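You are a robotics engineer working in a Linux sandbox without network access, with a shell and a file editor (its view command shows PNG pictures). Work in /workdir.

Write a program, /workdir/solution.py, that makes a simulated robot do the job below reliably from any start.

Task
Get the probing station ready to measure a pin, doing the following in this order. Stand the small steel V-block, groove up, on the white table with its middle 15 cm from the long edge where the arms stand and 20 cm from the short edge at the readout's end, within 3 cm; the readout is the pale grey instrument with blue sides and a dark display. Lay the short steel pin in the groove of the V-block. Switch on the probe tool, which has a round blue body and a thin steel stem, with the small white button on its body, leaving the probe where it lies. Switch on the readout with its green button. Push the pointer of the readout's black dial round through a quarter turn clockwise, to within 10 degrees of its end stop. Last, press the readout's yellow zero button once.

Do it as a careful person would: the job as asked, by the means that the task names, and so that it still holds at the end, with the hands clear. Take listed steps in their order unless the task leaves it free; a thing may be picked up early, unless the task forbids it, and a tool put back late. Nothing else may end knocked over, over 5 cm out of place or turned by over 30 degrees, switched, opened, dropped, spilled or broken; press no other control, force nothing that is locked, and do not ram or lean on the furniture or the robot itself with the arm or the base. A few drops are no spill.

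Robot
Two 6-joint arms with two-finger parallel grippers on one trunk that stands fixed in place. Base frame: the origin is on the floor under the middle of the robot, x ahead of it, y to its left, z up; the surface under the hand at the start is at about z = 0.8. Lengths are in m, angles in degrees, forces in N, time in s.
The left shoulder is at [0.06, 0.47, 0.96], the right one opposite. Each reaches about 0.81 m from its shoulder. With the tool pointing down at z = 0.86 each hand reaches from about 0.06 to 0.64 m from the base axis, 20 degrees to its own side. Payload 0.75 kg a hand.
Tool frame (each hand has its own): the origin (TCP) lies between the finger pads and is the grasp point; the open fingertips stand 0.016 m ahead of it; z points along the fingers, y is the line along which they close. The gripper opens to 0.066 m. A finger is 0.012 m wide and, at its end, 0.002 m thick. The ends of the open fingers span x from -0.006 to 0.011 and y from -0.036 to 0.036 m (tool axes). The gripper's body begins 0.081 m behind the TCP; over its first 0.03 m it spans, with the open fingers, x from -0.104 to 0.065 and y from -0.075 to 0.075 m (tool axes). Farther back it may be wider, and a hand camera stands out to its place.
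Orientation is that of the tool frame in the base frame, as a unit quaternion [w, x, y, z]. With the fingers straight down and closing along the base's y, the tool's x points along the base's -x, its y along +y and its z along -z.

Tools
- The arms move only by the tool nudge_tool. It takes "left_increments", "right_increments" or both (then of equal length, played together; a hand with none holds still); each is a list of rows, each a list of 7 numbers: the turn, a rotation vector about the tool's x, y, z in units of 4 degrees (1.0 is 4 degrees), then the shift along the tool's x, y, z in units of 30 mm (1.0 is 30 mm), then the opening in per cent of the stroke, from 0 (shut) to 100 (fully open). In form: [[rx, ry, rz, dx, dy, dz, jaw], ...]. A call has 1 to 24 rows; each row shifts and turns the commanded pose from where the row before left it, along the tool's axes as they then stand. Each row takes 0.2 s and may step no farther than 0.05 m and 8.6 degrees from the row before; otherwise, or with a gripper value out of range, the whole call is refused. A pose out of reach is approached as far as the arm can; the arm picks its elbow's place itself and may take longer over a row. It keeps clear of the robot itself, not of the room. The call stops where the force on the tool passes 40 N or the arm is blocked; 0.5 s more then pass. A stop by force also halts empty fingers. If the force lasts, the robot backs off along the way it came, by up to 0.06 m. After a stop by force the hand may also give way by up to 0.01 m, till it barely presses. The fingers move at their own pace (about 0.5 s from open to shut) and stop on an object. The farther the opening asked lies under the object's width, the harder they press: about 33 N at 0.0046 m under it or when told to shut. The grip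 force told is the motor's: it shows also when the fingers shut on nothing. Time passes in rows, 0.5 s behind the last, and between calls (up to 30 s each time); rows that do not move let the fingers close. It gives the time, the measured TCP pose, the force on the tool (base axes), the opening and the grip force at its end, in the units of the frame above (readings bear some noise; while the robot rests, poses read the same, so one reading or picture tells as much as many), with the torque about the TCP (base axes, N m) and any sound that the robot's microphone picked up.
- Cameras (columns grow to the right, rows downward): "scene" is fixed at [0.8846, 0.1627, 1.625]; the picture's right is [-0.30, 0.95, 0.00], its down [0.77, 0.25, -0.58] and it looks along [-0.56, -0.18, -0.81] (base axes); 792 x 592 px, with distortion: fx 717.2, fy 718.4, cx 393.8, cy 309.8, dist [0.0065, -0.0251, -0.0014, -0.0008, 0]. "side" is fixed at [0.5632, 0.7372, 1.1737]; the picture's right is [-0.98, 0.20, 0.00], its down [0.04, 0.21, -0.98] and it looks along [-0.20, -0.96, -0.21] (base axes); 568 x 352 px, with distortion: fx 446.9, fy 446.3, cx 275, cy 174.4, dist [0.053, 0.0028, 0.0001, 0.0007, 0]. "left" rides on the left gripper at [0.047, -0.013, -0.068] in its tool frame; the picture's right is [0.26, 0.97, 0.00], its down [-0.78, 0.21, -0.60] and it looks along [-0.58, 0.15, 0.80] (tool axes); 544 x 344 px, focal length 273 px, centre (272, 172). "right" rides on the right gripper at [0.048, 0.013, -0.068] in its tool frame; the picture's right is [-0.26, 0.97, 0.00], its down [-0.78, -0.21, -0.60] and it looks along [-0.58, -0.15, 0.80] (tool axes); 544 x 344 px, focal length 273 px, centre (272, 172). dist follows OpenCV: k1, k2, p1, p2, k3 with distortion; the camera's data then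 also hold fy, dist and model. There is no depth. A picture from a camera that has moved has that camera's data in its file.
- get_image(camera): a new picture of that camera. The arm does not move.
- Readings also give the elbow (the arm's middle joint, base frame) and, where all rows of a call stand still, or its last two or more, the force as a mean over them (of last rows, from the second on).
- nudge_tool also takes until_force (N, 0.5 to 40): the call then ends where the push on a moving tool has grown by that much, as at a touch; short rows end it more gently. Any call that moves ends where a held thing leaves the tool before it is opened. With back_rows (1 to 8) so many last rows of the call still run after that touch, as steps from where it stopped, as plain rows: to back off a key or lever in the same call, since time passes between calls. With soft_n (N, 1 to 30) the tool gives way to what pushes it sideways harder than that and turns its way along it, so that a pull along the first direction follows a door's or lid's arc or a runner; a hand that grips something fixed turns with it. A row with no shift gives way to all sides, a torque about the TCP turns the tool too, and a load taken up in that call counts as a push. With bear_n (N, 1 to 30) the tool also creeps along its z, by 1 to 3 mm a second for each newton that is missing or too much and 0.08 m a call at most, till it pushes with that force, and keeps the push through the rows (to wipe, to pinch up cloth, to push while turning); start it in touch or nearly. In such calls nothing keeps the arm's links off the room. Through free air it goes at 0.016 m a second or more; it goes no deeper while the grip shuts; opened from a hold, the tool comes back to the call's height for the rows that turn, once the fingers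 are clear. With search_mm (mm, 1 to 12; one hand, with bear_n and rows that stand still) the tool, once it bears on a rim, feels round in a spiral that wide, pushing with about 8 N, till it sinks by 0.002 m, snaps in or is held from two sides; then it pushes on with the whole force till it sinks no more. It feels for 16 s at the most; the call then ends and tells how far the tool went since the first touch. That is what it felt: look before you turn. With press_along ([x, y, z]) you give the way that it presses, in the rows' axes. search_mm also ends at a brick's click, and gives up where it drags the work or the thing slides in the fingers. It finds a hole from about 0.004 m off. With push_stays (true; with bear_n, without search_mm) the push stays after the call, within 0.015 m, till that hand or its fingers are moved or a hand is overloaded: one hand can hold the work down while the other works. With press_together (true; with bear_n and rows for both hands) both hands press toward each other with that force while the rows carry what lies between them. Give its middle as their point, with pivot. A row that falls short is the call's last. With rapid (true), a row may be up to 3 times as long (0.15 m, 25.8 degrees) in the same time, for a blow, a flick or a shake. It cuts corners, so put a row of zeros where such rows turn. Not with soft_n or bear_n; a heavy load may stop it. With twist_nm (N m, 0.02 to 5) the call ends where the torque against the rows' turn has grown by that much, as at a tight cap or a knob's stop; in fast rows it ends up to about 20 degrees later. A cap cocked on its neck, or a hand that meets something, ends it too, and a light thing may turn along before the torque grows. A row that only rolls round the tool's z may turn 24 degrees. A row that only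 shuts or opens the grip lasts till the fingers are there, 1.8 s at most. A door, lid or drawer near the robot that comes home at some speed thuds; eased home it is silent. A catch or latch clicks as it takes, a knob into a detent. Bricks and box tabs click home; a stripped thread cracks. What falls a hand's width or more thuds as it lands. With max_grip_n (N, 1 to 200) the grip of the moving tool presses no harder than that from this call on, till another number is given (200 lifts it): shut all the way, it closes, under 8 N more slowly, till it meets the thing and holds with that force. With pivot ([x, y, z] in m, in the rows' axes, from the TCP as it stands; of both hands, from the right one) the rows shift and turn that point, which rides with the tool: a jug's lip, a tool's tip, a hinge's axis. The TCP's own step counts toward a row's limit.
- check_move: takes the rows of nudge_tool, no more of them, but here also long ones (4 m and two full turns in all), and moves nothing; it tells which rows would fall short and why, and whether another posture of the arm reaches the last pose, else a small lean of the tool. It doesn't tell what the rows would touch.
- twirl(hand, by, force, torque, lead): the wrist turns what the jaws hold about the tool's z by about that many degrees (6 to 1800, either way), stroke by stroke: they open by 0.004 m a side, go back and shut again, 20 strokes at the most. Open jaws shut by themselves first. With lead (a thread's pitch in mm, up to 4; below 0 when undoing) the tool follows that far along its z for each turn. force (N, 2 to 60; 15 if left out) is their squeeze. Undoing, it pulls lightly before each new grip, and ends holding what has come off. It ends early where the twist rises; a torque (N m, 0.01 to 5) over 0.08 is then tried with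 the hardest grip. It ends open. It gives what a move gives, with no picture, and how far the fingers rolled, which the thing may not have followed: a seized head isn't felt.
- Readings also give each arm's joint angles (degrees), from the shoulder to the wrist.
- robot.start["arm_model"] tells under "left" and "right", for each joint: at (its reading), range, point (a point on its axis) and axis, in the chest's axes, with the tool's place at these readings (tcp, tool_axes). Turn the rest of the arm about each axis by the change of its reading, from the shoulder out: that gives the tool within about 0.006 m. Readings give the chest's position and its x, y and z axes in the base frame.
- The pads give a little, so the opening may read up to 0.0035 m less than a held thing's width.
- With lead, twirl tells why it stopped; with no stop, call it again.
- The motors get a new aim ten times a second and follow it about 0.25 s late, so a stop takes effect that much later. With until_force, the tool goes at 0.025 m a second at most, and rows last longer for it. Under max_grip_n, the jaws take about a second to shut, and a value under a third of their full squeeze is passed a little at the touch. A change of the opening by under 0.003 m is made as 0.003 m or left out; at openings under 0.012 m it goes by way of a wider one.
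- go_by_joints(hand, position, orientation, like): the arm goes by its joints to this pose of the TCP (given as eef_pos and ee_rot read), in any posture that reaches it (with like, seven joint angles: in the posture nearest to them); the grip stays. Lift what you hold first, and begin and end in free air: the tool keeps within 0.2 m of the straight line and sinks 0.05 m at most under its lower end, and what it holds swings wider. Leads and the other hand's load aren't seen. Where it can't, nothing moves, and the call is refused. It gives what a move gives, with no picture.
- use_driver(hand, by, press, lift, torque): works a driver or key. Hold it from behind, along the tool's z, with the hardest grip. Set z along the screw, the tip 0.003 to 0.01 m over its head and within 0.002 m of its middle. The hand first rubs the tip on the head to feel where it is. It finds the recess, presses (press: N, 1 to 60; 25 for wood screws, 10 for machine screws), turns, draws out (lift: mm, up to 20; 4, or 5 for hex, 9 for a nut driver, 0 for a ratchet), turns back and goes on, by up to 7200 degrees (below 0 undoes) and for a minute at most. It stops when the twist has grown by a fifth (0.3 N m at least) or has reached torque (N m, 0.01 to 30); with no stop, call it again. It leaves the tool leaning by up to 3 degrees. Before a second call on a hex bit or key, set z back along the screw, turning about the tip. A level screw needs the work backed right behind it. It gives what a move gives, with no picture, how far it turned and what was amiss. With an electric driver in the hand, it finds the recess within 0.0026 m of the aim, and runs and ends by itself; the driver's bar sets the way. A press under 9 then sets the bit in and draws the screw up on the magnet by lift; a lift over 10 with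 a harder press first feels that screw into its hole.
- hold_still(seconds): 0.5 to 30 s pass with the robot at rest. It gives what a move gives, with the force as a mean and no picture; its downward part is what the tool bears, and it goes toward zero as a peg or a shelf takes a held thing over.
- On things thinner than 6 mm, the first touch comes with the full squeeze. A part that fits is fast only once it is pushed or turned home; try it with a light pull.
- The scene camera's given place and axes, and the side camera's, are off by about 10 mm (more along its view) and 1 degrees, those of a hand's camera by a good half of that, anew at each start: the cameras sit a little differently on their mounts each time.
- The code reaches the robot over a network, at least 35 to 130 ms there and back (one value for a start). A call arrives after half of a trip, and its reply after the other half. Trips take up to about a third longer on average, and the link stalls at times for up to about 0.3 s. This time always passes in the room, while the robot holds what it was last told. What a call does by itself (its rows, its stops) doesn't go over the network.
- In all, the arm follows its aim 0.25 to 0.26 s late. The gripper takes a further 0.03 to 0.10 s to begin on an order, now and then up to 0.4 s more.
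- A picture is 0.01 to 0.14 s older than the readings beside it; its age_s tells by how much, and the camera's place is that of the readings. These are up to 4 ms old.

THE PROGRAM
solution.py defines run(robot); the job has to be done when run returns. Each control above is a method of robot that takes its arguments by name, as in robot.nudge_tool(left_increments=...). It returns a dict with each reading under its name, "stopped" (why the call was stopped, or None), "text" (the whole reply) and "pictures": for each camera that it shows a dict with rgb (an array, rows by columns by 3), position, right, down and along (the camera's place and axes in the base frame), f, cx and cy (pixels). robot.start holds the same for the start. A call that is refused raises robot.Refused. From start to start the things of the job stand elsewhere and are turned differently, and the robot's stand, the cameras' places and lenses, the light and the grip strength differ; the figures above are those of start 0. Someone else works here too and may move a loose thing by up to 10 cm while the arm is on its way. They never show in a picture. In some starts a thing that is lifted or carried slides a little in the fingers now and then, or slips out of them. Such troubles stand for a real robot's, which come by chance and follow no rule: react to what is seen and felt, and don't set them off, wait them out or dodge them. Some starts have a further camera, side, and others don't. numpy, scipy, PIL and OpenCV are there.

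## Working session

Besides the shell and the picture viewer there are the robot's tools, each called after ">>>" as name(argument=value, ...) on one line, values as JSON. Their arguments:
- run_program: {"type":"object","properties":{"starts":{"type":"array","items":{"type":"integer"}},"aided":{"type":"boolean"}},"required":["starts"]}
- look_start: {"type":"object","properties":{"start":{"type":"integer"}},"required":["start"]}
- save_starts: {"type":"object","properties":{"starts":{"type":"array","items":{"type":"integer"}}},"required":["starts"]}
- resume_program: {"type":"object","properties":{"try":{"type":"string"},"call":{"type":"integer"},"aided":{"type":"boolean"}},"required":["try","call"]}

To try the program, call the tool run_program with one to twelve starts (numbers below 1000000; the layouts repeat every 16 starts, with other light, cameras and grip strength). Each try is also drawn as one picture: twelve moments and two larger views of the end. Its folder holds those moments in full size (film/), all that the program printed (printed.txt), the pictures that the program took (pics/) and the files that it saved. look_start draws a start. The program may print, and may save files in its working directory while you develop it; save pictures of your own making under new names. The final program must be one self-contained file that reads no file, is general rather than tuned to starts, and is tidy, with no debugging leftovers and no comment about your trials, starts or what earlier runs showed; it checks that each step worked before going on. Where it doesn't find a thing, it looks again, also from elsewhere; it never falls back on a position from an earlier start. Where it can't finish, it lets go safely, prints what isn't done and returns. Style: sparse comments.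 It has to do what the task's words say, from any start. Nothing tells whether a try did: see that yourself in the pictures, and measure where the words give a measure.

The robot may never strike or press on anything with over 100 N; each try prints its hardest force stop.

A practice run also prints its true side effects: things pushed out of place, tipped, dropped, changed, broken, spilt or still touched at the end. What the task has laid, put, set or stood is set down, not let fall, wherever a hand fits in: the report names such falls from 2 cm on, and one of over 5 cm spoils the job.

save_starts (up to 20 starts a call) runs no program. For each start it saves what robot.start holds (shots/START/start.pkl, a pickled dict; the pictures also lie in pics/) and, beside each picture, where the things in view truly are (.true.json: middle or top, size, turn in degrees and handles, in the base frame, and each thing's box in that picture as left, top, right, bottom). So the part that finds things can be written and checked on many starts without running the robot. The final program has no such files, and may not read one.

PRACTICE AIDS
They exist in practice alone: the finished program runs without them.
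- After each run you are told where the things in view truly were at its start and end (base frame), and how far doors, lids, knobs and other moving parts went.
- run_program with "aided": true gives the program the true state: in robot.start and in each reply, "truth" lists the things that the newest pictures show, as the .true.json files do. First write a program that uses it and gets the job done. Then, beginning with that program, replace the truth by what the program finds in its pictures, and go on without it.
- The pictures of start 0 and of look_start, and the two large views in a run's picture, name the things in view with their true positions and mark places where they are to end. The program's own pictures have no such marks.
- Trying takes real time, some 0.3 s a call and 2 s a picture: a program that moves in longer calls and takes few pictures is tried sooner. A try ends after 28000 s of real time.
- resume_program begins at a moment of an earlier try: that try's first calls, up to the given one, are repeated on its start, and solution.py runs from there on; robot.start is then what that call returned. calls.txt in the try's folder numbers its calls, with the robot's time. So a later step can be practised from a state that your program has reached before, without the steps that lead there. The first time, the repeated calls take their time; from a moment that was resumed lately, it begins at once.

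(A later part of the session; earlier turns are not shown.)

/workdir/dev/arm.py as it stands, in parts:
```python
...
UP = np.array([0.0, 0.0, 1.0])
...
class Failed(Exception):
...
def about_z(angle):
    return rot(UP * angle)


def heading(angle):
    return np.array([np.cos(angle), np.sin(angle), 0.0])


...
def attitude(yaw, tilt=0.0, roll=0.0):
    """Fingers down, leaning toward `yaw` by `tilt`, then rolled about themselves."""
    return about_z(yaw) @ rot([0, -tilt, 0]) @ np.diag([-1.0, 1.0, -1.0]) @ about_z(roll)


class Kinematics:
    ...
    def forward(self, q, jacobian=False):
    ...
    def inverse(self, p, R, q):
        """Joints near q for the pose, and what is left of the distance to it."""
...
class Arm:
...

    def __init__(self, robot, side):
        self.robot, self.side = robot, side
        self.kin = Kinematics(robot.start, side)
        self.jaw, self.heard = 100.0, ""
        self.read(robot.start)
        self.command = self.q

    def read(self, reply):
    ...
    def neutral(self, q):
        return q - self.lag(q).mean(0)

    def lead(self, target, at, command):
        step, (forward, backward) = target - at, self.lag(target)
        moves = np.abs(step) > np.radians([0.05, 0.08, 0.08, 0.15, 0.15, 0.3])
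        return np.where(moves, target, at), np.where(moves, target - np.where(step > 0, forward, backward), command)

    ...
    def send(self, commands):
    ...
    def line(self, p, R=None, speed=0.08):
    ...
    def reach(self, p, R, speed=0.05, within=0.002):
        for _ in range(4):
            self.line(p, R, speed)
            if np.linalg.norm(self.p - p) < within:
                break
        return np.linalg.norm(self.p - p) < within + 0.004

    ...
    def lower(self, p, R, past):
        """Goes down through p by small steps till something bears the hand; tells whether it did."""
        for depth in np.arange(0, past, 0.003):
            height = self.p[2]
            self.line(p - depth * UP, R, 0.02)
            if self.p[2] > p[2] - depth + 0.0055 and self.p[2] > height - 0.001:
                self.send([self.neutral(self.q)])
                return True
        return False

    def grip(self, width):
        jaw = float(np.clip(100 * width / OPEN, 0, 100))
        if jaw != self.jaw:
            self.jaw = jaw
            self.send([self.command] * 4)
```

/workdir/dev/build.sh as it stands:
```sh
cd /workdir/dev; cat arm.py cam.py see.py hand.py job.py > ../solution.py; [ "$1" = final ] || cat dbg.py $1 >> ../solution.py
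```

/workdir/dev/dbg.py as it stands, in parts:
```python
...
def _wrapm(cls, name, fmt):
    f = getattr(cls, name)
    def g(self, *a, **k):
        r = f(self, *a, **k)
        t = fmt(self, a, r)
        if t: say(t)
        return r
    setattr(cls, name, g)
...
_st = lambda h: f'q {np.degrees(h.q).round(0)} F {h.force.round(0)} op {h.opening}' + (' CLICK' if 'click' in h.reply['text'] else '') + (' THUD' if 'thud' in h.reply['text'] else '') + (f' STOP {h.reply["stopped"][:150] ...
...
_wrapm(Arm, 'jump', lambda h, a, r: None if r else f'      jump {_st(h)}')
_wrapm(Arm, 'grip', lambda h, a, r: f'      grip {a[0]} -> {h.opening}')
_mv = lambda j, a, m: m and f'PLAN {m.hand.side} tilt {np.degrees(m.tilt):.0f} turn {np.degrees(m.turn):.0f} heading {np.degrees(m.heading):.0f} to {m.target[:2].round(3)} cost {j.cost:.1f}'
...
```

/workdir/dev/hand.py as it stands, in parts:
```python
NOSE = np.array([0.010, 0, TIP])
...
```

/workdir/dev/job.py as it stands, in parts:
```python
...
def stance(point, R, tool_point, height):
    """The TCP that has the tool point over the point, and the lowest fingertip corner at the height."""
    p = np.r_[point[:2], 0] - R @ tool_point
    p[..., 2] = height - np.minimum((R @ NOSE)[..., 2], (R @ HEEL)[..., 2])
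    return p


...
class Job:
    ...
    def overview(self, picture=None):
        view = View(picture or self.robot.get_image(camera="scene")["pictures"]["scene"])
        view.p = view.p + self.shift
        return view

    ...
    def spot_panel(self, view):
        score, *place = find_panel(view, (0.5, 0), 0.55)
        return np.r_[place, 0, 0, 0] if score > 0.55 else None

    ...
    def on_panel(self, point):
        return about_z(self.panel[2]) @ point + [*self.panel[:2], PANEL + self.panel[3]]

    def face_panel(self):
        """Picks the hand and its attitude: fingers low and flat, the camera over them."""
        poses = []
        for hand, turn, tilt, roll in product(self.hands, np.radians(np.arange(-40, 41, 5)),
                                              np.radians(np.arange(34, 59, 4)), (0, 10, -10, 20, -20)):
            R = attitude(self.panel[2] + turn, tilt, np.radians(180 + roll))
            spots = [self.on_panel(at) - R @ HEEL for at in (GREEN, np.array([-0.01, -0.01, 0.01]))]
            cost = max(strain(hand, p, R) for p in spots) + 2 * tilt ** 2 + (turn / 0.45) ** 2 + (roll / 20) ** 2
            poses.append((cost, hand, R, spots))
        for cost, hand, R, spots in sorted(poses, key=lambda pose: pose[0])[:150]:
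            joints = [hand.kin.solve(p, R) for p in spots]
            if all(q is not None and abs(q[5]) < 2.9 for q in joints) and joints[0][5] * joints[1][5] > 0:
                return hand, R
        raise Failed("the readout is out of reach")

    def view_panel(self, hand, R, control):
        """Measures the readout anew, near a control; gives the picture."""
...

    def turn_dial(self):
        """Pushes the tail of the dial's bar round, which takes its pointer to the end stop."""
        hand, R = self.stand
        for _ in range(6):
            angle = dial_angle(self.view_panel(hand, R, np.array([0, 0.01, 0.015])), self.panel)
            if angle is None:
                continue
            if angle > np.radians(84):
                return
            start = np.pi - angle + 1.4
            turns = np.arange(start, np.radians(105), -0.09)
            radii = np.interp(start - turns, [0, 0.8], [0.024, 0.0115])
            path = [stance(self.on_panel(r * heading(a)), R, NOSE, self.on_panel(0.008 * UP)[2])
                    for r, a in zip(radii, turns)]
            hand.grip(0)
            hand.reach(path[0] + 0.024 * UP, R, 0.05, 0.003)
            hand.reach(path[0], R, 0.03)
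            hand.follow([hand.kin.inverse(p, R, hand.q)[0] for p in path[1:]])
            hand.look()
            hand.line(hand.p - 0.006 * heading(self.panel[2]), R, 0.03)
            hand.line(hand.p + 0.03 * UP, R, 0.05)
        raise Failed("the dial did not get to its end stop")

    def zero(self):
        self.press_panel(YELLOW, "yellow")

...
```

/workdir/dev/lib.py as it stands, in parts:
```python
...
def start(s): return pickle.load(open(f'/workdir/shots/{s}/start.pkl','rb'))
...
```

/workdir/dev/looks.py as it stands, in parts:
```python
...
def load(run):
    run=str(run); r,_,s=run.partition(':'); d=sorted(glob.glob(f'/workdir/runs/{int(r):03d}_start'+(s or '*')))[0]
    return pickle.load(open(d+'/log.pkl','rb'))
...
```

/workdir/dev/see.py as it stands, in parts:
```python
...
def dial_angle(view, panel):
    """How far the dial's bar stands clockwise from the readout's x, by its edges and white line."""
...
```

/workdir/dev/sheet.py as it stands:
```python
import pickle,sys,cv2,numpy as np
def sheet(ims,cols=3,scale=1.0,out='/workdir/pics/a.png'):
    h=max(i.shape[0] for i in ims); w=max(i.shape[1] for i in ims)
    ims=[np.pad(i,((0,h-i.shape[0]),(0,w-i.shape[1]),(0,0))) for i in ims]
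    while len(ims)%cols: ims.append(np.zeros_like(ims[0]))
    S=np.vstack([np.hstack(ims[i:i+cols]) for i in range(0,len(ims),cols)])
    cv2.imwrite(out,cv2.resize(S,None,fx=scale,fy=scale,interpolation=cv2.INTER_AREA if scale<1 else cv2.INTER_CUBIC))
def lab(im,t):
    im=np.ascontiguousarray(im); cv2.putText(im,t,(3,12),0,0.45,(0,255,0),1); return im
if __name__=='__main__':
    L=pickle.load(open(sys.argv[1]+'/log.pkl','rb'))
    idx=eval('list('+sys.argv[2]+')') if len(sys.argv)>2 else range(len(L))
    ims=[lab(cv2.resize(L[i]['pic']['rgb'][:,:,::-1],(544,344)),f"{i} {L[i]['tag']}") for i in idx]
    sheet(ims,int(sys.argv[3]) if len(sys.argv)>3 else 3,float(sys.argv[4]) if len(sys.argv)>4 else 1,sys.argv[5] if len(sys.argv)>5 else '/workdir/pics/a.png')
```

```bash
cd /workdir && export OMP_NUM_THREADS=1 && cat > /tmp/k.py <<'E'
exec(open('/workdir/dev/lib.py').read())
import glob
for d in sorted(glob.glob('runs/011_*')):
    s=int(d.split('start')[1]); M=pickle.load(open(d+'/moves.pkl','rb')); kin=Kinematics(start(s),'left')
    M=[m for m in M if m['side']=='left']
    for m in M[6:22:2]+M[24:32:2]:
        p,R,J=kin.forward(m['q'],True)
        print(np.degrees(m['command']-m['q']).round(2), (-J.T@np.r_[m['force'],m['moment']]).round(2), (-J[:3].T@m['force']).round(2), m['moment'])
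E
python3 /tmp/k.py
```

```text
[-0.37 -2.85 -0.53  1.06 -0.23 -1.23] [-2.78 -4.61  1.86 -0.09  1.74 -0.07] [-3.05 -4.33  2.15 -0.02  2.12 -0.  ] [0.2, 0.21, 0.27]
[-0.81 -2.87 -0.61 -0.24 -0.14 -0.03] [-4.16 -4.77 -0.37 -0.12  1.14  0.14] [-4.18 -4.64 -0.24 -0.25  1.29 -0.  ] [0.2, 0.01, 0.02]
[-1.47 -1.49 -1.26  1.59  0.41 -1.84] [-2.76 -1.87 -2.56 -0.21 -0.04  0.1 ] [-2.42 -2.12 -2.81 -0.3  -0.45  0.  ] [-0.19, -0.17, -0.34]
[-2.19 -1.57 -0.97  1.17 -0.08 -1.29] [-5.53 -0.63 -2.01 -0.27  0.33  0.14] [-5.38 -0.64 -2.02 -0.39  0.25 -0.  ] [0.05, -0.05, -0.15]
[-2.49 -1.65 -0.82  0.54 -0.01 -0.79] [-6.6  -1.06 -2.13 -0.25  0.17  0.2 ] [-6.68 -0.74 -1.81 -0.43  0.52 -0.  ] [0.38, 0.12, 0.08]
[-2.93 -0.49 -0.49  0.06  0.19 -0.3 ] [-8.83  1.91  0.39 -0.27  1.65  0.14] [-8.62  1.79  0.26 -0.4   1.44 -0.  ] [-0.03, -0.13, -0.21]
[-3.43 -0.78 -0.05 -0.62 -0.01  0.56] [-10.6    2.93   2.21  -0.23   2.35   0.17] [-10.58   3.13   2.41  -0.39   2.53  -0.  ] [0.25, 0.06, -0.02]
[-0.06 -1.6  -0.57 -0.8  -0.3   0.81] [-0.28 -2.24 -1.84 -0.02 -0.57  0.08] [-0.25 -2.24 -1.85 -0.1  -0.57  0.  ] [0.06, -0.05, -0.03]
[-0.16 -2.36 -0.76  1.99  0.01 -2.14] [-2.7  -4.79  1.1   0.    1.23  0.03] [-2.96 -4.57  1.32 -0.03  1.61 -0.  ] [0.26, 0.08, 0.26]
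[-0.21  0.39 -0.79  0.1   0.28  0.21] [ 0.07  4.1   0.68  0.18 -1.35 -0.06] [-0.07  4.22  0.81  0.32 -1.19  0.  ] [-0.03, 0.17, 0.14]
[-0.23  0.17 -0.37  0.04 -0.05 -0.06] [ 2.07  2.72 -2.03 -0.19 -2.95  0.02] [ 2.42  2.53 -2.22 -0.19 -3.35  0.  ] [-0.17, -0.12, -0.35]
[-0.21 -1.29  0.59  0.8  -0.13  0.05] [-3.15  2.61  6.09  1.28  3.54 -0.03] [-3.51  2.82  6.29  1.34  3.95 -0.  ] [0.15, 0.15, 0.36]
[ 0.06 -0.09  0.75  1.21  0.21  0.39] [-1.2   6.17  7.02  2.08  2.44  0.14] [-1.2   6.17  7.01  1.85  2.51 -0.  ] [0.2, -0.13, 0.0]
[-0.56 -3.32  0.08 -0.47 -0.08  0.19] [-4.39 -3.06  2.62  0.13  3.46 -0.02] [-4.73 -2.8   2.87  0.24  3.86 -0.  ] [0.15, 0.21, 0.34]
[-1.44 -3.5  -0.28 -0.38 -0.07 -0.23] [-6.99 -4.11  2.15 -0.24  4.06 -0.05] [-7.34 -3.93  2.34 -0.15  4.45 -0.  ] [0.13, 0.14, 0.35]
[-2.12 -2.22 -0.27 -0.25  0.15 -0.38] [-8.86 -0.79  3.02 -0.06  3.72 -0.05] [-9.21 -0.67  3.14 -0.03  4.1  -0.  ] [0.16, 0.04, 0.35]
[-2.37 -1.26  0.3  -0.31 -0.32  0.07] [-8.68  3.51  4.46  0.34  2.99 -0.07] [-9.06  3.7   4.65  0.44  3.4  -0.  ] [0.13, 0.14, 0.38]
[-3.03 -1.21  0.13 -0.04  0.14  0.09] [-10.82   2.31   3.98   0.16   3.65   0.04] [-11.06   2.51   4.18   0.16   3.96  -0.  ] [0.18, 0.12, 0.24]
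[-3.33 -1.19  0.04  0.12  0.2   0.01] [-11.09   2.73   3.95   0.19   3.64   0.09] [-11.19   2.91   4.12   0.16   3.82  -0.  ] [0.15, 0.11, 0.1]
[-3.43 -1.05 -0.07 -0.23 -0.04  0.19] [-11.78   3.41   2.97  -0.09   2.99   0.08] [-11.92   3.58   3.13  -0.13   3.21  -0.  ] [0.17, 0.09, 0.14]
[-3.71 -1.06 -0.11 -0.06  0.17 -0.09] [-12.2    3.1    3.29  -0.16   3.36  -0.02] [-12.43   3.27   3.46  -0.08   3.62  -0.  ] [0.1, 0.14, 0.23]
```

```bash
cd /workdir && python3 - <<'E'
s=open('dev/arm.py').read()
s=s.replace('''    def grip(self''','''    def push(self, p, R, force):
        """Aims at the pose and winds up the soft joints for that force."""
        q = self.kin.inverse(p, R, self.q)[0]
        torque = force @ self.kin.forward(q, True)[2][:3]
        return self.send([self.lead(q, self.q, self.neutral(q))[1] + torque * self.GIVE] * 3)

    def relax(self):
        self.send([self.neutral(self.q)] * 2)

    def grip(self''').replace("                self.send([self.neutral(self.q)])\n","                self.relax()\n")
s=s.replace('''    def __init__(self, robot, side):
        self.robot, self.side''','''    GIVE = np.array([1 / 180, 1 / 180, 1 / 230, 0, 0, 0])

    def __init__(self, robot, side):
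        self.robot, self.side''')
open('dev/arm.py','w').write(s)
s=open('dev/job.py').read()
i=s.index("    def turn_dial("); j=s.index("    def zero(")
s=s[:i]+'''    def push_dial(self, hand, R, angle):
        """Pushes the tail of the pointer round with the flat of the right finger, as hard as it takes."""
        aside, turn = np.array([0, hand.opening / 2, 0]), about_z(self.panel[2])

        def place(radius, bearing):
            return stance(self.on_panel(radius * heading(bearing)), R, NOSE, self.on_panel(0.011 * UP)[2]) - R @ aside

        def tip():
            x, y, _ = (hand.p + hand.R @ (NOSE + aside) - self.on_panel(0 * UP)) @ turn
            return np.arctan2(y, x) % (2 * np.pi)

        start = place(0.027, np.radians(245) - angle)
        hand.reach(start + 0.02 * UP, R, 0.05, 0.003)
        hand.reach(start, R, 0.03, 0.003)
        hand.line(place(0.0155, np.radians(232) - angle), R, 0.03)
        force = 0.0
        for _ in range(30):
            bearing = tip()
            if bearing < np.radians(122) or force > 13:
                break
            hand.push(place(0.0145, bearing - 0.25), R, force * turn @ heading(bearing - np.radians(115)))
            force = force + 1.5 if tip() > bearing - 0.1 else max(force - 1.5, 0)
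        hand.relax()
        hand.line(hand.p - 0.006 * turn[:, 0], R, 0.03)
        hand.line(hand.p + 0.03 * UP, R, 0.05)

    def turn_dial(self):
        hand, R = self.stand
        for _ in range(8):
            angle = dial_angle(self.view_panel(hand, R, np.array([0, 0.01, 0.015])), self.panel)
            if angle is None:
                continue
            if angle > np.radians(84):
                return
            self.push_dial(hand, R, angle)
        raise Failed("the dial did not get to its end stop")

'''+s[j:]
s=s.replace("(0, 10, -10, 20, -20)):","(-10, -15, -20, -30)):").replace("(roll / 20) ** 2","((roll + 15) / 20) ** 2")
open('dev/job.py','w').write(s)
s=open('dev/dbg.py').read()
s=s.replace("_wrapm(Arm, 'grip'","""def _push(h, a, r):
    j = JOBS[-1]; T = about_z(j.panel[2]); n = (h.p + h.R @ (NOSE + [0, h.opening / 2, 0]) - j.on_panel(0 * UP)) @ T * 1000
    return f'      push {np.linalg.norm(a[2]):.1f} nose {n.round(1)} phi {np.degrees(np.arctan2(n[1], n[0])) % 360:.0f} r {np.hypot(*n[:2]):.1f} {_st(h)}'
JOBS = []
_wrapm(Job, '__init__', lambda j, a, r: JOBS.append(j))
_wrapm(Job, 'face_panel', lambda j, a, r: f'FACE {r[0].side} tilt {np.degrees(np.arccos(-r[1][2, 2])):.0f} heading {np.degrees(np.arctan2(r[1][1, 2], r[1][0, 2]) - j.panel[2]):.0f} y-up {r[1][2, 1]:.2f}')
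_wrapm(Arm, 'push', _push)
_wrapm(Arm, 'grip'""")
open('dev/dbg.py','w').write(s)
E
cat > dev/x_dial.py <<'E'


def _run(robot):
    job = Job(robot)
    job.panel = job.spot_panel(job.overview(robot.start["pictures"]["scene"]))
    job.stand = job.face_panel()
    job.turn_dial()
E
sh dev/build.sh x_dial.py; export OMP_NUM_THREADS=1; python3 - <<'E'
exec(open('/workdir/dev/lib.py').read())
print(attitude(0,1.0,np.radians(165)).round(2))
E
```

```text
[[ 0.52  0.14  0.84]
 [ 0.26 -0.97  0.  ]
 [ 0.81  0.22 -0.54]]
```

```bash
cd /workdir && sed -i 's/(-10, -15, -20, -30)):/(10, 15, 20, 30)):/; s/((roll + 15) \/ 20)/((roll - 15) \/ 20)/' dev/job.py && sh dev/build.sh x_dial.py
```

```text
(no output)
```

>>> run_program(starts=[0,5,7], aided=true)

```text
start 0: the program ran to its end; ended at 33 s after 24 calls; force stops 0; side effects: none; picture: runs/014_start0/film.png
truly, at the start (base frame, m): vee block middle [0.428, -0.11, 0.816], turned 175.0 degrees; table readout end top [0.38, -0.08, 0.8], turned -90.0 degrees; steel dowel pin middle [0.32, -0.05, 0.804], turned -90.0 degrees; probe power button middle [0.526, 0.19, 0.865], slid to -0.0 (shut 0.0, open 0.002); readout power button middle [0.647, 0.191, 0.918], slid to -0.0 (shut 0.0, open 0.002); readout mode dial middle [0.652, 0.078, 0.924], turned to 0.0 degrees (shut 0.0, open 90.0); readout zero button middle [0.647, 0.143, 0.918], slid to -0.0 (shut 0.0, open 0.002); probe roller middle [0.365, 0.19, 0.832], turned to -0.0 degrees (shut 0.0, open 360.0); eraser middle [0.3, -0.17, 0.806], turned -90.0 degrees; probe tool middle [0.452, 0.19, 0.832], turned -90.0 degrees; masking tape middle [0.35, -0.35, 0.812], turned -90.0 degrees
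truly, at the end (base frame, m): vee block middle [0.428, -0.11, 0.816], turned 175.0 degrees; table readout end top [0.38, -0.08, 0.8], turned -90.0 degrees; steel dowel pin middle [0.32, -0.05, 0.804], turned -90.0 degrees; probe power button middle [0.526, 0.19, 0.865], slid to -0.0 (shut 0.0, open 0.002); readout power button middle [0.647, 0.191, 0.918], slid to -0.0 (shut 0.0, open 0.002); readout mode dial middle [0.652, 0.078, 0.924], turned to 90.0 degrees (shut 0.0, open 90.0); readout zero button middle [0.647, 0.143, 0.918], slid to -0.0 (shut 0.0, open 0.002); probe readout middle [0.68, 0.12, 0.857], turned -90.0 degrees; probe tool middle [0.452, 0.19, 0.832], turned -90.0 degrees; probe roller middle [0.365, 0.19, 0.832], turned to -0.0 degrees (shut 0.0, open 360.0); marker pen middle [0.35, -0.5, 0.809], turned -90.0 degrees; masking tape middle [0.35, -0.35, 0.812], turned -90.0 degrees; eraser middle [0.3, -0.17, 0.806], turned -90.0 degrees; reference ball middle [0.53, -0.3, 0.844], turned -90.0 degrees; probe stand middle [0.77, -0.28, 0.882], turned -90.0 degrees
truly, parts that move: probe power button slides from 0 (shut) to 2 (open) mm: -0 at the start, -0 to -0 on the way, -0 at the end; readout power button slides from 0 (shut) to 2 (open) mm: -0 at the start, -0 to -0 on the way, -0 at the end; readout mode dial turns from 0 (shut) to 90 (open) degrees: 0 at the start, 0 to 90 on the way, 90 at the end; readout zero button slides from 0 (shut) to 2 (open) mm: -0 at the start, -0 to -0 on the way, -0 at the end; probe roller turns from 0 (shut) to 360 (open) degrees: -0 at the start, -0 to -0 on the way, -0 at the end
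stops 0 looks 3 plans 0 ['DONE turn_dial t=33.1']

start 5: the program ran to its end; ended at 43 s after 34 calls; force stops 0; side effects: none; picture: runs/014_start5/film.png
truly, at the start (base frame, m): vee block middle [0.58, 0.054, 0.816], turned -97.0 degrees; table readout end top [0.608, -0.071, 0.8], turned -45.0 degrees; steel dowel pin middle [0.544, -0.092, 0.804], turned -45.0 degrees; probe power button middle [0.521, 0.224, 0.865], slid to -0.0 (shut 0.0, open 0.002); readout power button middle [0.605, 0.31, 0.918], slid to -0.0 (shut 0.0, open 0.002); readout mode dial middle [0.689, 0.233, 0.924], turned to 0.0 degrees (shut 0.0, open 90.0); readout zero button middle [0.639, 0.276, 0.918], slid to -0.0 (shut 0.0, open 0.002); probe roller middle [0.407, 0.11, 0.832], turned to -0.0 degrees (shut 0.0, open 360.0); probe tool middle [0.468, 0.171, 0.832], turned -45.0 degrees
truly, at the end (base frame, m): vee block middle [0.58, 0.054, 0.816], turned -97.0 degrees; table readout end top [0.608, -0.071, 0.8], turned -45.0 degrees; steel dowel pin middle [0.544, -0.092, 0.804], turned -45.0 degrees; probe power button middle [0.521, 0.224, 0.865], slid to -0.0 (shut 0.0, open 0.002); readout power button middle [0.605, 0.31, 0.918], slid to -0.0 (shut 0.0, open 0.002); readout mode dial middle [0.689, 0.233, 0.924], turned to 90.0 degrees (shut 0.0, open 90.0); readout zero button middle [0.639, 0.276, 0.918], slid to -0.0 (shut 0.0, open 0.002); probe readout middle [0.679, 0.283, 0.857], turned -45.0 degrees; probe tool middle [0.468, 0.171, 0.832], turned -45.0 degrees; probe roller middle [0.407, 0.11, 0.832], turned to -0.0 degrees (shut 0.0, open 360.0); probe readout cord middle [0.745, 0.462, 0.814]; probe readout plug middle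 [0.805, 0.508, 0.878], turned -45.0 degrees; eraser middle [0.615, -0.191, 0.806], turned -45.0 degrees
truly, parts that move: probe power button slides from 0 (shut) to 2 (open) mm: -0 at the start, -0 to -0 on the way, -0 at the end; readout power button slides from 0 (shut) to 2 (open) mm: -0 at the start, -0 to -0 on the way, -0 at the end; readout mode dial turns from 0 (shut) to 90 (open) degrees: 0 at the start, 0 to 90 on the way, 90 at the end; readout zero button slides from 0 (shut) to 2 (open) mm: -0 at the start, -0 to -0 on the way, -0 at the end; probe roller turns from 0 (shut) to 360 (open) degrees: -0 at the start, -0 to -0 on the way, -0 at the end
stops 0 looks 3 plans 0 ['DONE turn_dial t=42.5']

start 7: the program ran to its end; ended at 242 s after 188 calls; force stops 0; side effects: none; picture: runs/014_start7/film.png
truly, at the start (base frame, m): vee block middle [0.647, -0.059, 0.816], turned -36.0 degrees; table readout end top [0.608, -0.071, 0.8], turned -45.0 degrees; steel dowel pin middle [0.544, -0.092, 0.804], turned -45.0 degrees; probe power button middle [0.521, 0.224, 0.865], slid to -0.0 (shut 0.0, open 0.002); readout power button middle [0.605, 0.31, 0.918], slid to -0.0 (shut 0.0, open 0.002); readout mode dial middle [0.689, 0.233, 0.924], turned to 0.0 degrees (shut 0.0, open 90.0); readout zero button middle [0.639, 0.276, 0.918], slid to -0.0 (shut 0.0, open 0.002); probe roller middle [0.407, 0.11, 0.832], turned to -0.0 degrees (shut 0.0, open 360.0); probe tool middle [0.468, 0.171, 0.832], turned -45.0 degrees
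truly, at the end (base frame, m): vee block middle [0.647, -0.059, 0.816], turned -36.0 degrees; table readout end top [0.608, -0.071, 0.8], turned -45.0 degrees; steel dowel pin middle [0.544, -0.092, 0.804], turned -45.0 degrees; probe power button middle [0.521, 0.224, 0.865], slid to -0.0 (shut 0.0, open 0.002); readout power button middle [0.606, 0.31, 0.918], slid to -0.0 (shut 0.0, open 0.002); readout mode dial middle [0.689, 0.234, 0.924], turned to -0.0 degrees (shut 0.0, open 90.0); readout zero button middle [0.64, 0.276, 0.918], slid to -0.0 (shut 0.0, open 0.002); probe readout middle [0.679, 0.283, 0.857], turned -45.0 degrees; probe tool middle [0.468, 0.171, 0.832], turned -45.0 degrees; probe readout cord middle [0.745, 0.462, 0.814]; probe roller middle [0.407, 0.11, 0.832], turned to -0.0 degrees (shut 0.0, open 360.0); probe readout plug middle [0.805, 0.508, 0.878], turned -45.0 degrees; bench supply switch middle [0.866, 0.569, 0.944], turned to 90.0 degrees (shut 0.0, open 90.0); probe stand middle [1.025, 0.064, 0.882], turned -45.0 degrees
truly, parts that move: probe power button slides from 0 (shut) to 2 (open) mm: -0 at the start, -0 to -0 on the way, -0 at the end; readout power button slides from 0 (shut) to 2 (open) mm: -0 at the start, -0 to -0 on the way, -0 at the end; readout mode dial turns from 0 (shut) to 90 (open) degrees: 0 at the start, 0 to 6.5 on the way, -0 at the end; readout zero button slides from 0 (shut) to 2 (open) mm: -0 at the start, -0 to -0 on the way, -0 at the end; probe roller turns from 0 (shut) to 360 (open) degrees: -0 at the start, -0 to -0 on the way, -0 at the end; bench supply switch turns from 0 (shut) to 90 (open) degrees: 90 at the start, 90 to 90 on the way, 90 at the end
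Traceback (most recent call last):
  File "solution.py", line 1223, in run
    _run(robot)
    ~~~~^^^^^^^
  File "solution.py", line 1237, in _run
    job.turn_dial()
    ~~~~~~~~~~~~~^^
  File "solution.py", line 1187, in g
    r = f(self, *a, **k)
  File "solution.py", line 1138, in turn_dial
    raise Failed("the dial did not get to its end stop")
<run_path>.Failed: the dial did not get to its end stop

stops 0 looks 12 plans 0 []
```

```bash
cd /workdir && for d in runs/014_*; do grep -E "FACE|push|CLICK|dial_angle|STOP" $d/trace.txt | cut -c1-150; echo; done
```

```text
FACE left tilt 58 heading -20 y-up -0.22
    dial_angle #1 0 0.446
      push 0.0 nose [-10.4  -9.4  18.1] phi 222 r 14.0 q [  36.   40.   70.  -47.   18. -141.] F [ 19. -17.  -5.] op 0.066
      push 0.0 nose [-13.1  -8.1  18.1] phi 212 r 15.4 q [  36.   40.   71.  -48.   18. -139.] F [ 19. -16.  -6.] op 0.066
      push 0.0 nose [-14.8  -6.7  18.5] phi 204 r 16.2 q [  36.   39.   72.  -48.   18. -140.] F [ 18. -15.  -6.] op 0.066
      push 0.0 nose [-16.   -5.3  19. ] phi 198 r 16.8 q [  36.   39.   72.  -48.   18. -140.] F [ 17. -16.  -6.] op 0.066
      push 0.0 nose [-17.   -4.3  18.9] phi 194 r 17.5 q [  36.   39.   73.  -49.   17. -139.] F [ 18. -16.  -6.] op 0.066
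      push 1.5 nose [-16.9  -4.4  19.1] phi 195 r 17.5 q [  36.   39.   73.  -49.   17. -139.] F [ 15. -17.  -5.] op 0.066
      push 3.0 nose [-17.1  -3.6  18.3] phi 192 r 17.5 q [  36.   39.   73.  -49.   17. -139.] F [-9.  2. -2.] op 0.066
      push 4.5 nose [-16.8  -4.3  19.4] phi 194 r 17.3 q [  35.   39.   73.  -48.   17. -140.] F [ 12. -18.  -7.] op 0.066
      push 6.0 nose [-16.8  -4.   19.4] phi 193 r 17.2 q [  35.   39.   73.  -48.   17. -140.] F [ 1. -9.  0.] op 0.066
      push 7.5 nose [-6.2 14.2 17.6] phi 114 r 15.5 q [  34.   38.   73.  -48.   17. -140.] F [ 2. -3. -2.] op 0.066 CLICK
    dial_angle #2 88 0.530

FACE left tilt 58 heading -30 y-up -0.22
    dial_angle #1 0 0.137
      push 0.0 nose [-12.3  -9.4  19.7] phi 217 r 15.5 q [  29.   39.   71.  -64.   41. -109.] F [ 19. -13.  -4.] op 0.066
      push 0.0 nose [-13.4  -6.8  20. ] phi 207 r 15.1 q [  29.   39.   72.  -65.   41. -109.] F [ 21. -10.  -5.] op 0.066
      push 0.0 nose [-14.4  -3.   19.4] phi 192 r 14.7 q [  29.   38.   74.  -65.   41. -108.] F [ 19. -11.  -4.] op 0.066 CLICK
      push 0.0 nose [-15.4   0.1  19. ] phi 179 r 15.4 q [  29.   37.   75.  -66.   40. -108.] F [ 19. -12.  -5.] op 0.066
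      push 0.0 nose [-16.4   1.9  18.9] phi 173 r 16.5 q [  29.   37.   76.  -67.   40. -107.] F [ 9. -5. -7.] op 0.066
      push 0.0 nose [-17.1   2.9  19.7] phi 170 r 17.3 q [  29.   37.   76.  -67.   40. -107.] F [ 18. -13.  -5.] op 0.066
      push 1.5 nose [-17.7   3.8  19.1] phi 168 r 18.2 q [  29.   36.   77.  -67.   39. -106.] F [ 18. -16.  -5.] op 0.066
      push 3.0 nose [-14.6   6.7  16.8] phi 155 r 16.0 q [  29.   36.   77.  -68.   39. -106.] F [11. -9. -2.] op 0.066
      push 1.5 nose [-13.2   8.   16.6] phi 149 r 15.5 q [  29.   36.   77.  -67.   39. -106.] F [ 18. -14.  -7.] op 0.066
      push 0.0 nose [-13.    8.5  16.9] phi 147 r 15.6 q [  29.   36.   78.  -68.   39. -106.] F [ 18. -13.  -5.] op 0.066
      push 1.5 nose [-9.8 10.1 18. ] phi 134 r 14.1 q [  29.   36.   78.  -68.   39. -105.] F [ 16. -12.  -5.] op 0.066 CLICK
      push 0.0 nose [-9.8 11.1 19. ] phi 131 r 14.8 q [  29.   36.   78.  -68.   39. -106.] F [ 16. -11.  -6.] op 0.066
      push 1.5 nose [-9.9 11.7 19.5] phi 130 r 15.3 q [  28.   35.   79.  -68.   38. -106.] F [ 16. -13.  -6.] op 0.066
      push 3.0 nose [-9.6 11.8 17.8] phi 129 r 15.2 q [  28.   36.   79.  -68.   38. -106.] F [-16.   5.   3.] op 0.066
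      push 4.5 nose [-9.7 12.  17.2] phi 129 r 15.5 q [  28.   36.   79.  -68.   39. -106.] F [-0. -5. -3.] op 0.066
      push 6.0 nose [-9.7 12.  17.6] phi 129 r 15.4 q [  28.   36.   79.  -68.   38. -106.] F [  5. -10.  -8.] op 0.066
      push 7.5 nose [-9.6 11.2 18.8] phi 131 r 14.7 q [  28.   36.   79.  -68.   38. -106.] F [  4. -13.   0.] op 0.066
      push 9.0 nose [-9.6 11.6 17.8] phi 130 r 15.1 q [  28.   36.   79.  -68.   38. -106.] F [-4. -8. -1.] op 0.066
      push 10.5 nose [-9.5 12.4 16.9] phi 127 r 15.6 q [  28.   35.   79.  -68.   38. -106.] F [-12.  -5.  -4.] op 0.066
      push 12.0 nose [-9.4 12.3 16.9] phi 127 r 15.5 q [  28.   35.   79.  -68.   38. -107.] F [-11. -10.  -2.] op 0.066
    dial_angle #2 87 0.469

FACE left tilt 58 heading -30 y-up -0.22
    dial_angle #4 0 0.413
      push 0.0 nose [-11.3  -9.2  19.7] phi 219 r 14.6 q [  33.   40.   68.  -63.   45. -111.] F [ 21. -13.  -5.] op 0.0661
      push 0.0 nose [-14.7  -6.9  20.1] phi 205 r 16.3 q [  33.   40.   69.  -63.   45. -110.] F [ 20. -13.  -3.] op 0.0661
      push 0.0 nose [-16.3  -5.   21.5] phi 197 r 17.1 q [  33.   39.   70.  -63.   44. -109.] F [ 19. -16.  -3.] op 0.0661
      push 0.0 nose [-17.9  -3.   21.2] phi 190 r 18.2 q [  33.   38.   71.  -64.   44. -109.] F [ 18. -14.  -4.] op 0.0661
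      push 0.0 nose [-19.2  -1.4  20.3] phi 184 r 19.3 q [  33.   38.   72.  -64.   44. -109.] F [ 18. -16.  -4.] op 0.0661
      push 1.5 nose [-19.4   1.2  19.4] phi 176 r 19.4 q [  33.   38.   73.  -65.   44. -108.] F [ 16. -14.  -4.] op 0.0661
      push 0.0 nose [-19.4   1.3  19.9] phi 176 r 19.5 q [  33.   38.   73.  -65.   44. -108.] F [ 16. -15.  -5.] op 0.0661
      push 1.5 nose [-19.4   2.4  18.4] phi 173 r 19.6 q [  33.   38.   73.  -64.   44. -108.] F [ 3. -7. -1.] op 0.0661
      push 3.0 nose [-19.4   3.   19.6] phi 171 r 19.6 q [  33.   37.   73.  -64.   44. -108.] F [  8. -11.  -4.] op 0.0661
      push 4.5 nose [-19.3   3.6  18.3] phi 170 r 19.6 q [  33.   37.   74.  -65.   43. -108.] F [  7. -12.   0.] op 0.0661
      push 6.0 nose [-19.3   4.2  17.7] phi 168 r 19.7 q [  33.   37.   74.  -64.   43. -108.] F [  1. -10.  -2.] op 0.0661
      push 7.5 nose [-19.2   4.2  16.8] phi 168 r 19.7 q [  33.   37.   74.  -65.   43. -108.] F [  6. -15.   1.] op 0.0661
      push 9.0 nose [-19.2   4.7  16.7] phi 166 r 19.7 q [  33.   37.   74.  -64.   43. -108.] F [-13.  -3.  -4.] op 0.0661
      push 10.5 nose [-19.1   4.5  17.1] phi 167 r 19.6 q [  33.   37.   74.  -65.   43. -108.] F [ -6. -11.  -1.] op 0.0661
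      push 12.0 nose [-18.9   4.4  17.3] phi 167 r 19.4 q [  33.   37.   74.  -65.   43. -108.] F [-14.  -5.  -1.] op 0.0661
    dial_angle #5 0 0.400
      push 0.0 nose [-11.4  -9.7  21.5] phi 220 r 14.9 q [  33.   40.   68.  -62.   45. -111.] F [ 20. -13.  -3.] op 0.0661
      push 0.0 nose [-14.3  -7.2  20. ] phi 207 r 16.0 q [  33.   40.   69.  -63.   44. -110.] F [10. -6. -6.] op 0.0661
      push 0.0 nose [-17.3  -3.9  20.1] phi 193 r 17.7 q [  33.   39.   70.  -63.   44. -110.] F [ 20. -14.  -3.] op 0.0661
      push 0.0 nose [-18.8  -1.9  20.2] phi 186 r 18.9 q [  33.   38.   72.  -64.   44. -109.] F [ 19. -16.  -3.] op 0.0661
      push 0.0 nose [-19.3   0.9  19.2] phi 177 r 19.4 q [  33.   38.   72.  -64.   44. -109.] F [ 17. -15.  -3.] op 0.0661
      push 0.0 nose [-19.3   2.8  20. ] phi 172 r 19.5 q [  33.   37.   73.  -64.   43. -108.] F [ 16. -15.  -3.] op 0.0661
      push 1.5 nose [-19.2   4.1  17.6] phi 168 r 19.6 q [  33.   37.   74.  -65.   44. -108.] F [-2. -2.  4.] op 0.0661
      push 3.0 nose [-19.3   3.4  18.4] phi 170 r 19.6 q [  33.   37.   73.  -65.   43. -108.] F [  4. -10.  -7.] op 0.0661
      push 4.5 nose [-19.2   3.4  19.1] phi 170 r 19.5 q [  33.   37.   73.  -64.   44. -108.] F [-13.   1.  -2.] op 0.0661
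      push 6.0 nose [-19.2   3.3  18.6] phi 170 r 19.5 q [  33.   37.   74.  -65.   43. -108.] F [  4. -12.   1.] op 0.0661
      push 7.5 nose [-19.2   3.1  18.3] phi 171 r 19.4 q [  33.   37.   73.  -64.   43. -108.] F [-11.  -2.  -2.] op 0.0661
      push 9.0 nose [-19.    3.1  18.4] phi 171 r 19.3 q [  33.   37.   73.  -64.   43. -108.] F [-8. -7. -0.] op 0.0661
      push 10.5 nose [-19.    3.3  18.4] phi 170 r 19.3 q [  33.   37.   73.  -64.   43. -108.] F [-8. -9. -1.] op 0.0661
      push 12.0 nose [-18.8   4.6  17.4] phi 166 r 19.3 q [  33.   37.   74.  -64.   43. -109.] F [-15.  -3.  -2.] op 0.0661
    dial_angle #6 0 0.403
      push 0.0 nose [-10.9  -9.3  21. ] phi 220 r 14.3 q [  33.   41.   67.  -62.   45. -111.] F [ 20. -14.  -4.] op 0.0661
      push 0.0 nose [-13.2  -7.3  20.5] phi 209 r 15.1 q [  33.   40.   69.  -63.   45. -110.] F [ 20. -14.  -3.] op 0.0661
      push 0.0 nose [-16.3  -4.4  19.8] phi 195 r 16.9 q [  33.   39.   70.  -64.   44. -109.] F [ 19. -14.  -4.] op 0.0661
      push 0.0 nose [-18.9  -1.9  20. ] phi 186 r 19.0 q [  33.   38.   72.  -64.   44. -108.] F [ 19. -16.  -4.] op 0.0661
      push 0.0 nose [-19.3   1.2  19.1] phi 176 r 19.3 q [  33.   38.   73.  -65.   44. -108.] F [ 9. -8. -4.] op 0.0661
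      push 0.0 nose [-19.7   2.1  19.3] phi 174 r 19.8 q [  33.   38.   73.  -65.   44. -108.] F [ 16. -15.  -4.] op 0.0661
      push 1.5 nose [-19.5   3.6  17.2] phi 170 r 19.8 q [  33.   38.   74.  -65.   44. -107.] F [  7. -10.   0.] op 0.0661
      push 3.0 nose [-19.6   3.9  19.4] phi 169 r 20.0 q [  33.   37.   74.  -65.   43. -108.] F [  4. -11.  -7.] op 0.0661
      push 4.5 nose [-19.5   3.6  17.8] phi 170 r 19.8 q [  33.   37.   74.  -65.   43. -108.] F [-12.  -1.   5.] op 0.0661
      push 6.0 nose [-19.6   4.2  17.1] phi 168 r 20.0 q [  33.   37.   74.  -64.   43. -108.] F [-4. -6. -2.] op 0.0661
      push 7.5 nose [-19.2   5.6  15. ] phi 164 r 20.0 q [  33.   37.   74.  -65.   43. -108.] F [-10.  -3.  -3.] op 0.0661
      push 9.0 nose [-19.3   5.7  17.1] phi 164 r 20.1 q [  33.   37.   74.  -65.   43. -108.] F [  1. -15.  -6.] op 0.0661
      push 10.5 nose [-19.1   5.3  15.7] phi 165 r 19.8 q [  33.   37.   74.  -65.   43. -108.] F [-12.  -4.   3.] op 0.0661
      push 12.0 nose [-19.    5.6  15.4] phi 164 r 19.8 q [  33.   37.   74.  -65.   43. -108.] F [ -7. -10.  -2.] op 0.0661
    dial_angle #7 0 0.392
      push 0.0 nose [-11.2  -8.5  20.9] phi 217 r 14.0 q [  33.   40.   68.  -63.   45. -111.] F [ 20. -13.  -4.] op 0.0661
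      push 0.0 nose [-14.2  -6.5  20.9] phi 205 r 15.7 q [  33.   40.   69.  -63.   45. -110.] F [ 20. -13.  -4.] op 0.0661
      push 0.0 nose [-16.2  -4.7  21.3] phi 196 r 16.9 q [  33.   39.   70.  -63.   44. -109.] F [ 19. -15.  -4.] op 0.0661
      push 0.0 nose [-18.4  -2.2  21.8] phi 187 r 18.5 q [  33.   38.   72.  -64.   44. -109.] F [ 18. -14.  -3.] op 0.0661
      push 0.0 nose [-19.3   1.1  15.9] phi 177 r 19.3 q [  33.   38.   72.  -65.   44. -108.] F [11. -9. -2.] op 0.0661
      push 0.0 nose [-19.6   3.8  20.9] phi 169 r 20.0 q [  33.   37.   73.  -65.   44. -107.] F [ 16. -16.  -3.] op 0.0661
      push 0.0 nose [-19.7   4.6  16.7] phi 167 r 20.2 q [  33.   37.   74.  -65.   43. -107.] F [-5.  1.  2.] op 0.0661
      push 1.5 nose [-19.6   5.5  16.3] phi 164 r 20.4 q [  33.   37.   74.  -65.   43. -108.] F [-2. -3. -4.] op 0.0661
      push 3.0 nose [-19.8   4.8  17.7] phi 166 r 20.4 q [  33.   37.   74.  -65.   43. -107.] F [-3. -4. -2.] op 0.0661
      push 4.5 nose [-19.7   4.9  17.2] phi 166 r 20.3 q [  33.   37.   74.  -65.   43. -108.] F [-7. -5.  3.] op 0.0661
      push 6.0 nose [-19.6   5.3  16.9] phi 165 r 20.3 q [  33.   37.   74.  -65.   43. -108.] F [-14.   0.   2.] op 0.0661
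      push 7.5 nose [-19.6   5.4  17. ] phi 165 r 20.4 q [  33.   37.   74.  -65.   43. -108.] F [  4. -14.   0.] op 0.0661
      push 9.0 nose [-19.    5.3  15.8] phi 165 r 19.8 q [  33.   37.   74.  -65.   43. -108.] F [-8. -9.  3.] op 0.0661
      push 10.5 nose [-19.2   5.3  15.8] phi 164 r 19.9 q [  33.   37.   74.  -65.   43. -108.] F [-11.  -6.  -4.] op 0.0661
      push 12.0 nose [-19.    5.5  16. ] phi 164 r 19.7 q [  33.   37.   74.  -64.   43. -108.] F [-16.  -5.  -3.] op 0.0661
    dial_angle #8 0 0.393
      push 0.0 nose [-10.6  -9.3  21.9] phi 221 r 14.0 q [  33.   40.   68.  -63.   45. -110.] F [ 16. -10.  -6.] op 0.0661
      push 0.0 nose [-14.3  -6.9  22.1] phi 206 r 15.9 q [  33.   40.   69.  -63.   44. -110.] F [ 20. -13.  -4.] op 0.0661
      push 0.0 nose [-17.2  -4.1  22.4] phi 193 r 17.7 q [  33.   39.   71.  -64.   44. -109.] F [ 19. -14.  -4.] op 0.0661
      push 0.0 nose [-18.8  -0.6  22.7] phi 182 r 18.8 q [  33.   38.   72.  -64.   44. -109.] F [ 18. -15.  -3.] op 0.0661
      push 0.0 nose [-19.2   0.   22.1] phi 180 r 19.2 q [  33.   38.   73.  -65.   44. -107.] F [ 15. -14.   2.] op 0.0661
      push 1.5 nose [-19.3   2.3  19.2] phi 173 r 19.4 q [  33.   38.   73.  -64.   44. -109.] F [-4. -1.  3.] op 0.0661
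      push 0.0 nose [-19.5   3.4  20.7] phi 170 r 19.8 q [  33.   37.   73.  -65.   44. -108.] F [ 16. -14.  -4.] op 0.0661
      push 1.5 nose [-19.3   3.8  18.8] phi 169 r 19.7 q [  33.   38.   73.  -65.   44. -108.] F [-6.  1.  3.] op 0.0661
      push 3.0 nose [-19.2   4.4  17. ] phi 167 r 19.7 q [  33.   38.   74.  -65.   44. -108.] F [  9. -12.   0.] op 0.0661
      push 4.5 nose [-19.3   3.8  20.9] phi 169 r 19.7 q [  33.   37.   74.  -65.   44. -108.] F [ 10. -14.  -5.] op 0.0661
      push 6.0 nose [-19.    4.9  15.4] phi 166 r 19.6 q [  33.   38.   74.  -65.   44. -108.] F [-14.   1.   2.] op 0.0661
      push 7.5 nose [-19.3   4.8  18.5] phi 166 r 19.9 q [  33.   37.   74.  -65.   43. -108.] F [ 12. -18.  -4.] op 0.0661
      push 9.0 nose [-19.    5.7  17.2] phi 163 r 19.9 q [  33.   37.   74.  -65.   43. -108.] F [-19.   2.   2.] op 0.0661
      push 10.5 nose [-18.8   5.7  17. ] phi 163 r 19.7 q [  33.   37.   74.  -65.   43. -108.] F [-17.  -3.   2.] op 0.0661
      push 12.0 nose [-18.9   5.2  16.9] phi 165 r 19.6 q [  33.   37.   74.  -65.   43. -108.] F [ -2. -15.  -2.] op 0.0661
    dial_angle #9 0 0.401
      push 0.0 nose [-12.1  -9.   21.4] phi 217 r 15.1 q [  33.   40.   68.  -62.   45. -111.] F [ 20. -13.  -3.] op 0.0661
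      push 0.0 nose [-14.8  -6.3  21.3] phi 203 r 16.0 q [  33.   40.   69.  -63.   45. -110.] F [ 20. -13.  -4.] op 0.0661
      push 0.0 nose [-17.6  -3.6  22. ] phi 191 r 18.0 q [  33.   39.   71.  -64.   44. -109.] F [ 18. -15.  -4.] op 0.0661
      push 0.0 nose [-19.1  -0.9  20.7] phi 183 r 19.1 q [  33.   38.   72.  -64.   44. -109.] F [ 17. -14.  -4.] op 0.0661
      push 0.0 nose [-19.3   2.6  14.4] phi 172 r 19.5 q [  33.   38.   73.  -64.   44. -108.] F [ 12. -11.  -2.] op 0.0661
      push 0.0 nose [-19.8   3.9  20.8] phi 169 r 20.2 q [  33.   37.   74.  -65.   44. -108.] F [ 18. -14.  -3.] op 0.0661
      push 1.5 nose [-19.4   3.9  18.7] phi 169 r 19.8 q [  33.   37.   74.  -65.   43. -107.] F [-12.   3.   2.] op 0.0661
      push 3.0 nose [-19.3   3.8  18.3] phi 169 r 19.7 q [  33.   37.   74.  -65.   43. -107.] F [-9. -0.  4.] op 0.0661
      push 4.5 nose [-19.2   3.6  18.4] phi 169 r 19.6 q [  33.   37.   74.  -66.   43. -107.] F [-7. -2.  3.] op 0.0661
      push 6.0 nose [-18.9   5.2  16.3] phi 165 r 19.6 q [  33.   37.   74.  -65.   43. -108.] F [-17.   2.   2.] op 0.0661
      push 7.5 nose [-19.3   4.3  21.6] phi 168 r 19.8 q [  33.   37.   74.  -65.   43. -107.] F [ 13. -19.  -4.] op 0.0661
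      push 9.0 nose [-18.9   4.5  21.5] phi 167 r 19.5 q [  33.   37.   74.  -65.   43. -107.] F [-13.  -4.   5.] op 0.0661
      push 10.5 nose [-18.8   4.5  21.4] phi 167 r 19.3 q [  33.   37.   74.  -65.   43. -107.] F [-21.   2.   4.] op 0.0661
      push 12.0 nose [-18.7   4.5  21.3] phi 167 r 19.2 q [  33.   37.   74.  -65.   43. -107.] F [-19.  -4.   6.] op 0.0661
    dial_angle #10 0 0.398
      push 0.0 nose [-12.8  -7.7  20.7] phi 211 r 14.9 q [  33.   40.   68.  -63.   45. -110.] F [ 20. -14.  -4.] op 0.0661
      push 0.0 nose [-16.1  -4.1  21.2] phi 194 r 16.6 q [  33.   39.   70.  -64.   44. -109.] F [ 14. -11.  -4.] op 0.0661
      push 0.0 nose [-19.1  -1.2  21.8] phi 183 r 19.1 q [  33.   38.   72.  -64.   44. -108.] F [ 16. -11.  -4.] op 0.0661
      push 0.0 nose [-19.5   1.9  17.3] phi 174 r 19.6 q [  33.   38.   73.  -65.   44. -108.] F [  9. -10.  -1.] op 0.0661
      push 0.0 nose [-19.7   2.7  20.8] phi 172 r 19.9 q [  33.   37.   73.  -65.   44. -108.] F [ 16. -15.  -3.] op 0.0661
      push 1.5 nose [-19.4   2.5  21. ] phi 173 r 19.5 q [  33.   37.   73.  -65.   44. -107.] F [-2. -4.  5.] op 0.0661
      push 3.0 nose [-19.3   2.7  19.7] phi 172 r 19.5 q [  33.   37.   73.  -65.   43. -108.] F [-0. -6.  5.] op 0.0661
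      push 4.5 nose [-19.    3.8  16.8] phi 169 r 19.4 q [  33.   38.   73.  -65.   44. -108.] F [-13.   1.   2.] op 0.0661
      push 6.0 nose [-19.3   5.7  18.8] phi 164 r 20.1 q [  33.   37.   74.  -64.   44. -108.] F [ 12. -17.  -4.] op 0.0661
      push 7.5 nose [-19.2   4.9  17. ] phi 166 r 19.8 q [  33.   37.   74.  -65.   43. -108.] F [-10.  -6.   4.] op 0.0661
      push 9.0 nose [-19.3   5.   16.9] phi 166 r 19.9 q [  33.   37.   74.  -65.   43. -108.] F [-11.  -4.  -3.] op 0.0661
      push 10.5 nose [-19.3   5.   17.1] phi 165 r 19.9 q [  33.   37.   74.  -65.   43. -108.] F [  0. -14.  -0.] op 0.0661
      push 12.0 nose [-19.    5.8  15.3] phi 163 r 19.9 q [  33.   37.   74.  -65.   43. -108.] F [ -5. -13.   4.] op 0.0661
    dial_angle #11 0 0.412
      push 0.0 nose [-13.6  -7.4  21.3] phi 209 r 15.5 q [  33.   40.   69.  -63.   45. -110.] F [ 21. -13.  -4.] op 0.0661
      push 0.0 nose [-16.8  -4.5  21.5] phi 195 r 17.3 q [  33.   39.   70.  -63.   44. -109.] F [ 19. -13.  -3.] op 0.0661
      push 0.0 nose [-19.3  -2.1  21.2] phi 186 r 19.4 q [  33.   38.   72.  -64.   44. -108.] F [ 19. -15.  -3.] op 0.0661
      push 0.0 nose [-19.8   2.1  13.8] phi 174 r 19.9 q [  33.   38.   73.  -65.   44. -108.] F [ 12. -10.  -1.] op 0.0661
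      push 0.0 nose [-19.7   2.1  21.5] phi 174 r 19.8 q [  33.   37.   73.  -65.   44. -108.] F [ 10. -10.  -5.] op 0.0661
      push 1.5 nose [-19.3   2.1  21.3] phi 174 r 19.4 q [  33.   37.   73.  -65.   43. -107.] F [ 4. -9.  7.] op 0.0661
      push 3.0 nose [-19.4   2.1  21.3] phi 174 r 19.5 q [  33.   37.   73.  -65.   43. -107.] F [-6. -4.  4.] op 0.0661
      push 4.5 nose [-19.3   2.   21.2] phi 174 r 19.4 q [  33.   37.   73.  -65.   43. -108.] F [-16.   3.   4.] op 0.0661
      push 6.0 nose [-19.2   2.2  21.2] phi 174 r 19.4 q [  33.   37.   73.  -65.   43. -108.] F [-13.   0.   3.] op 0.0661
      push 7.5 nose [-19.2   2.1  21.2] phi 174 r 19.3 q [  33.   37.   73.  -65.   43. -108.] F [ -2. -10.   7.] op 0.0661
      push 9.0 nose [-19.2   2.2  21.2] phi 174 r 19.3 q [  33.   37.   73.  -65.   43. -108.] F [-9. -6.  5.] op 0.0661
      push 10.5 nose [-19.2   2.1  21.2] phi 174 r 19.3 q [  33.   37.   73.  -65.   43. -107.] F [ -8. -10.   8.] op 0.0661
      push 12.0 nose [-19.1   2.1  21.1] phi 174 r 19.3 q [  33.   37.   73.  -65.   43. -108.] F [-14.  -5.   5.] op 0.0661
```

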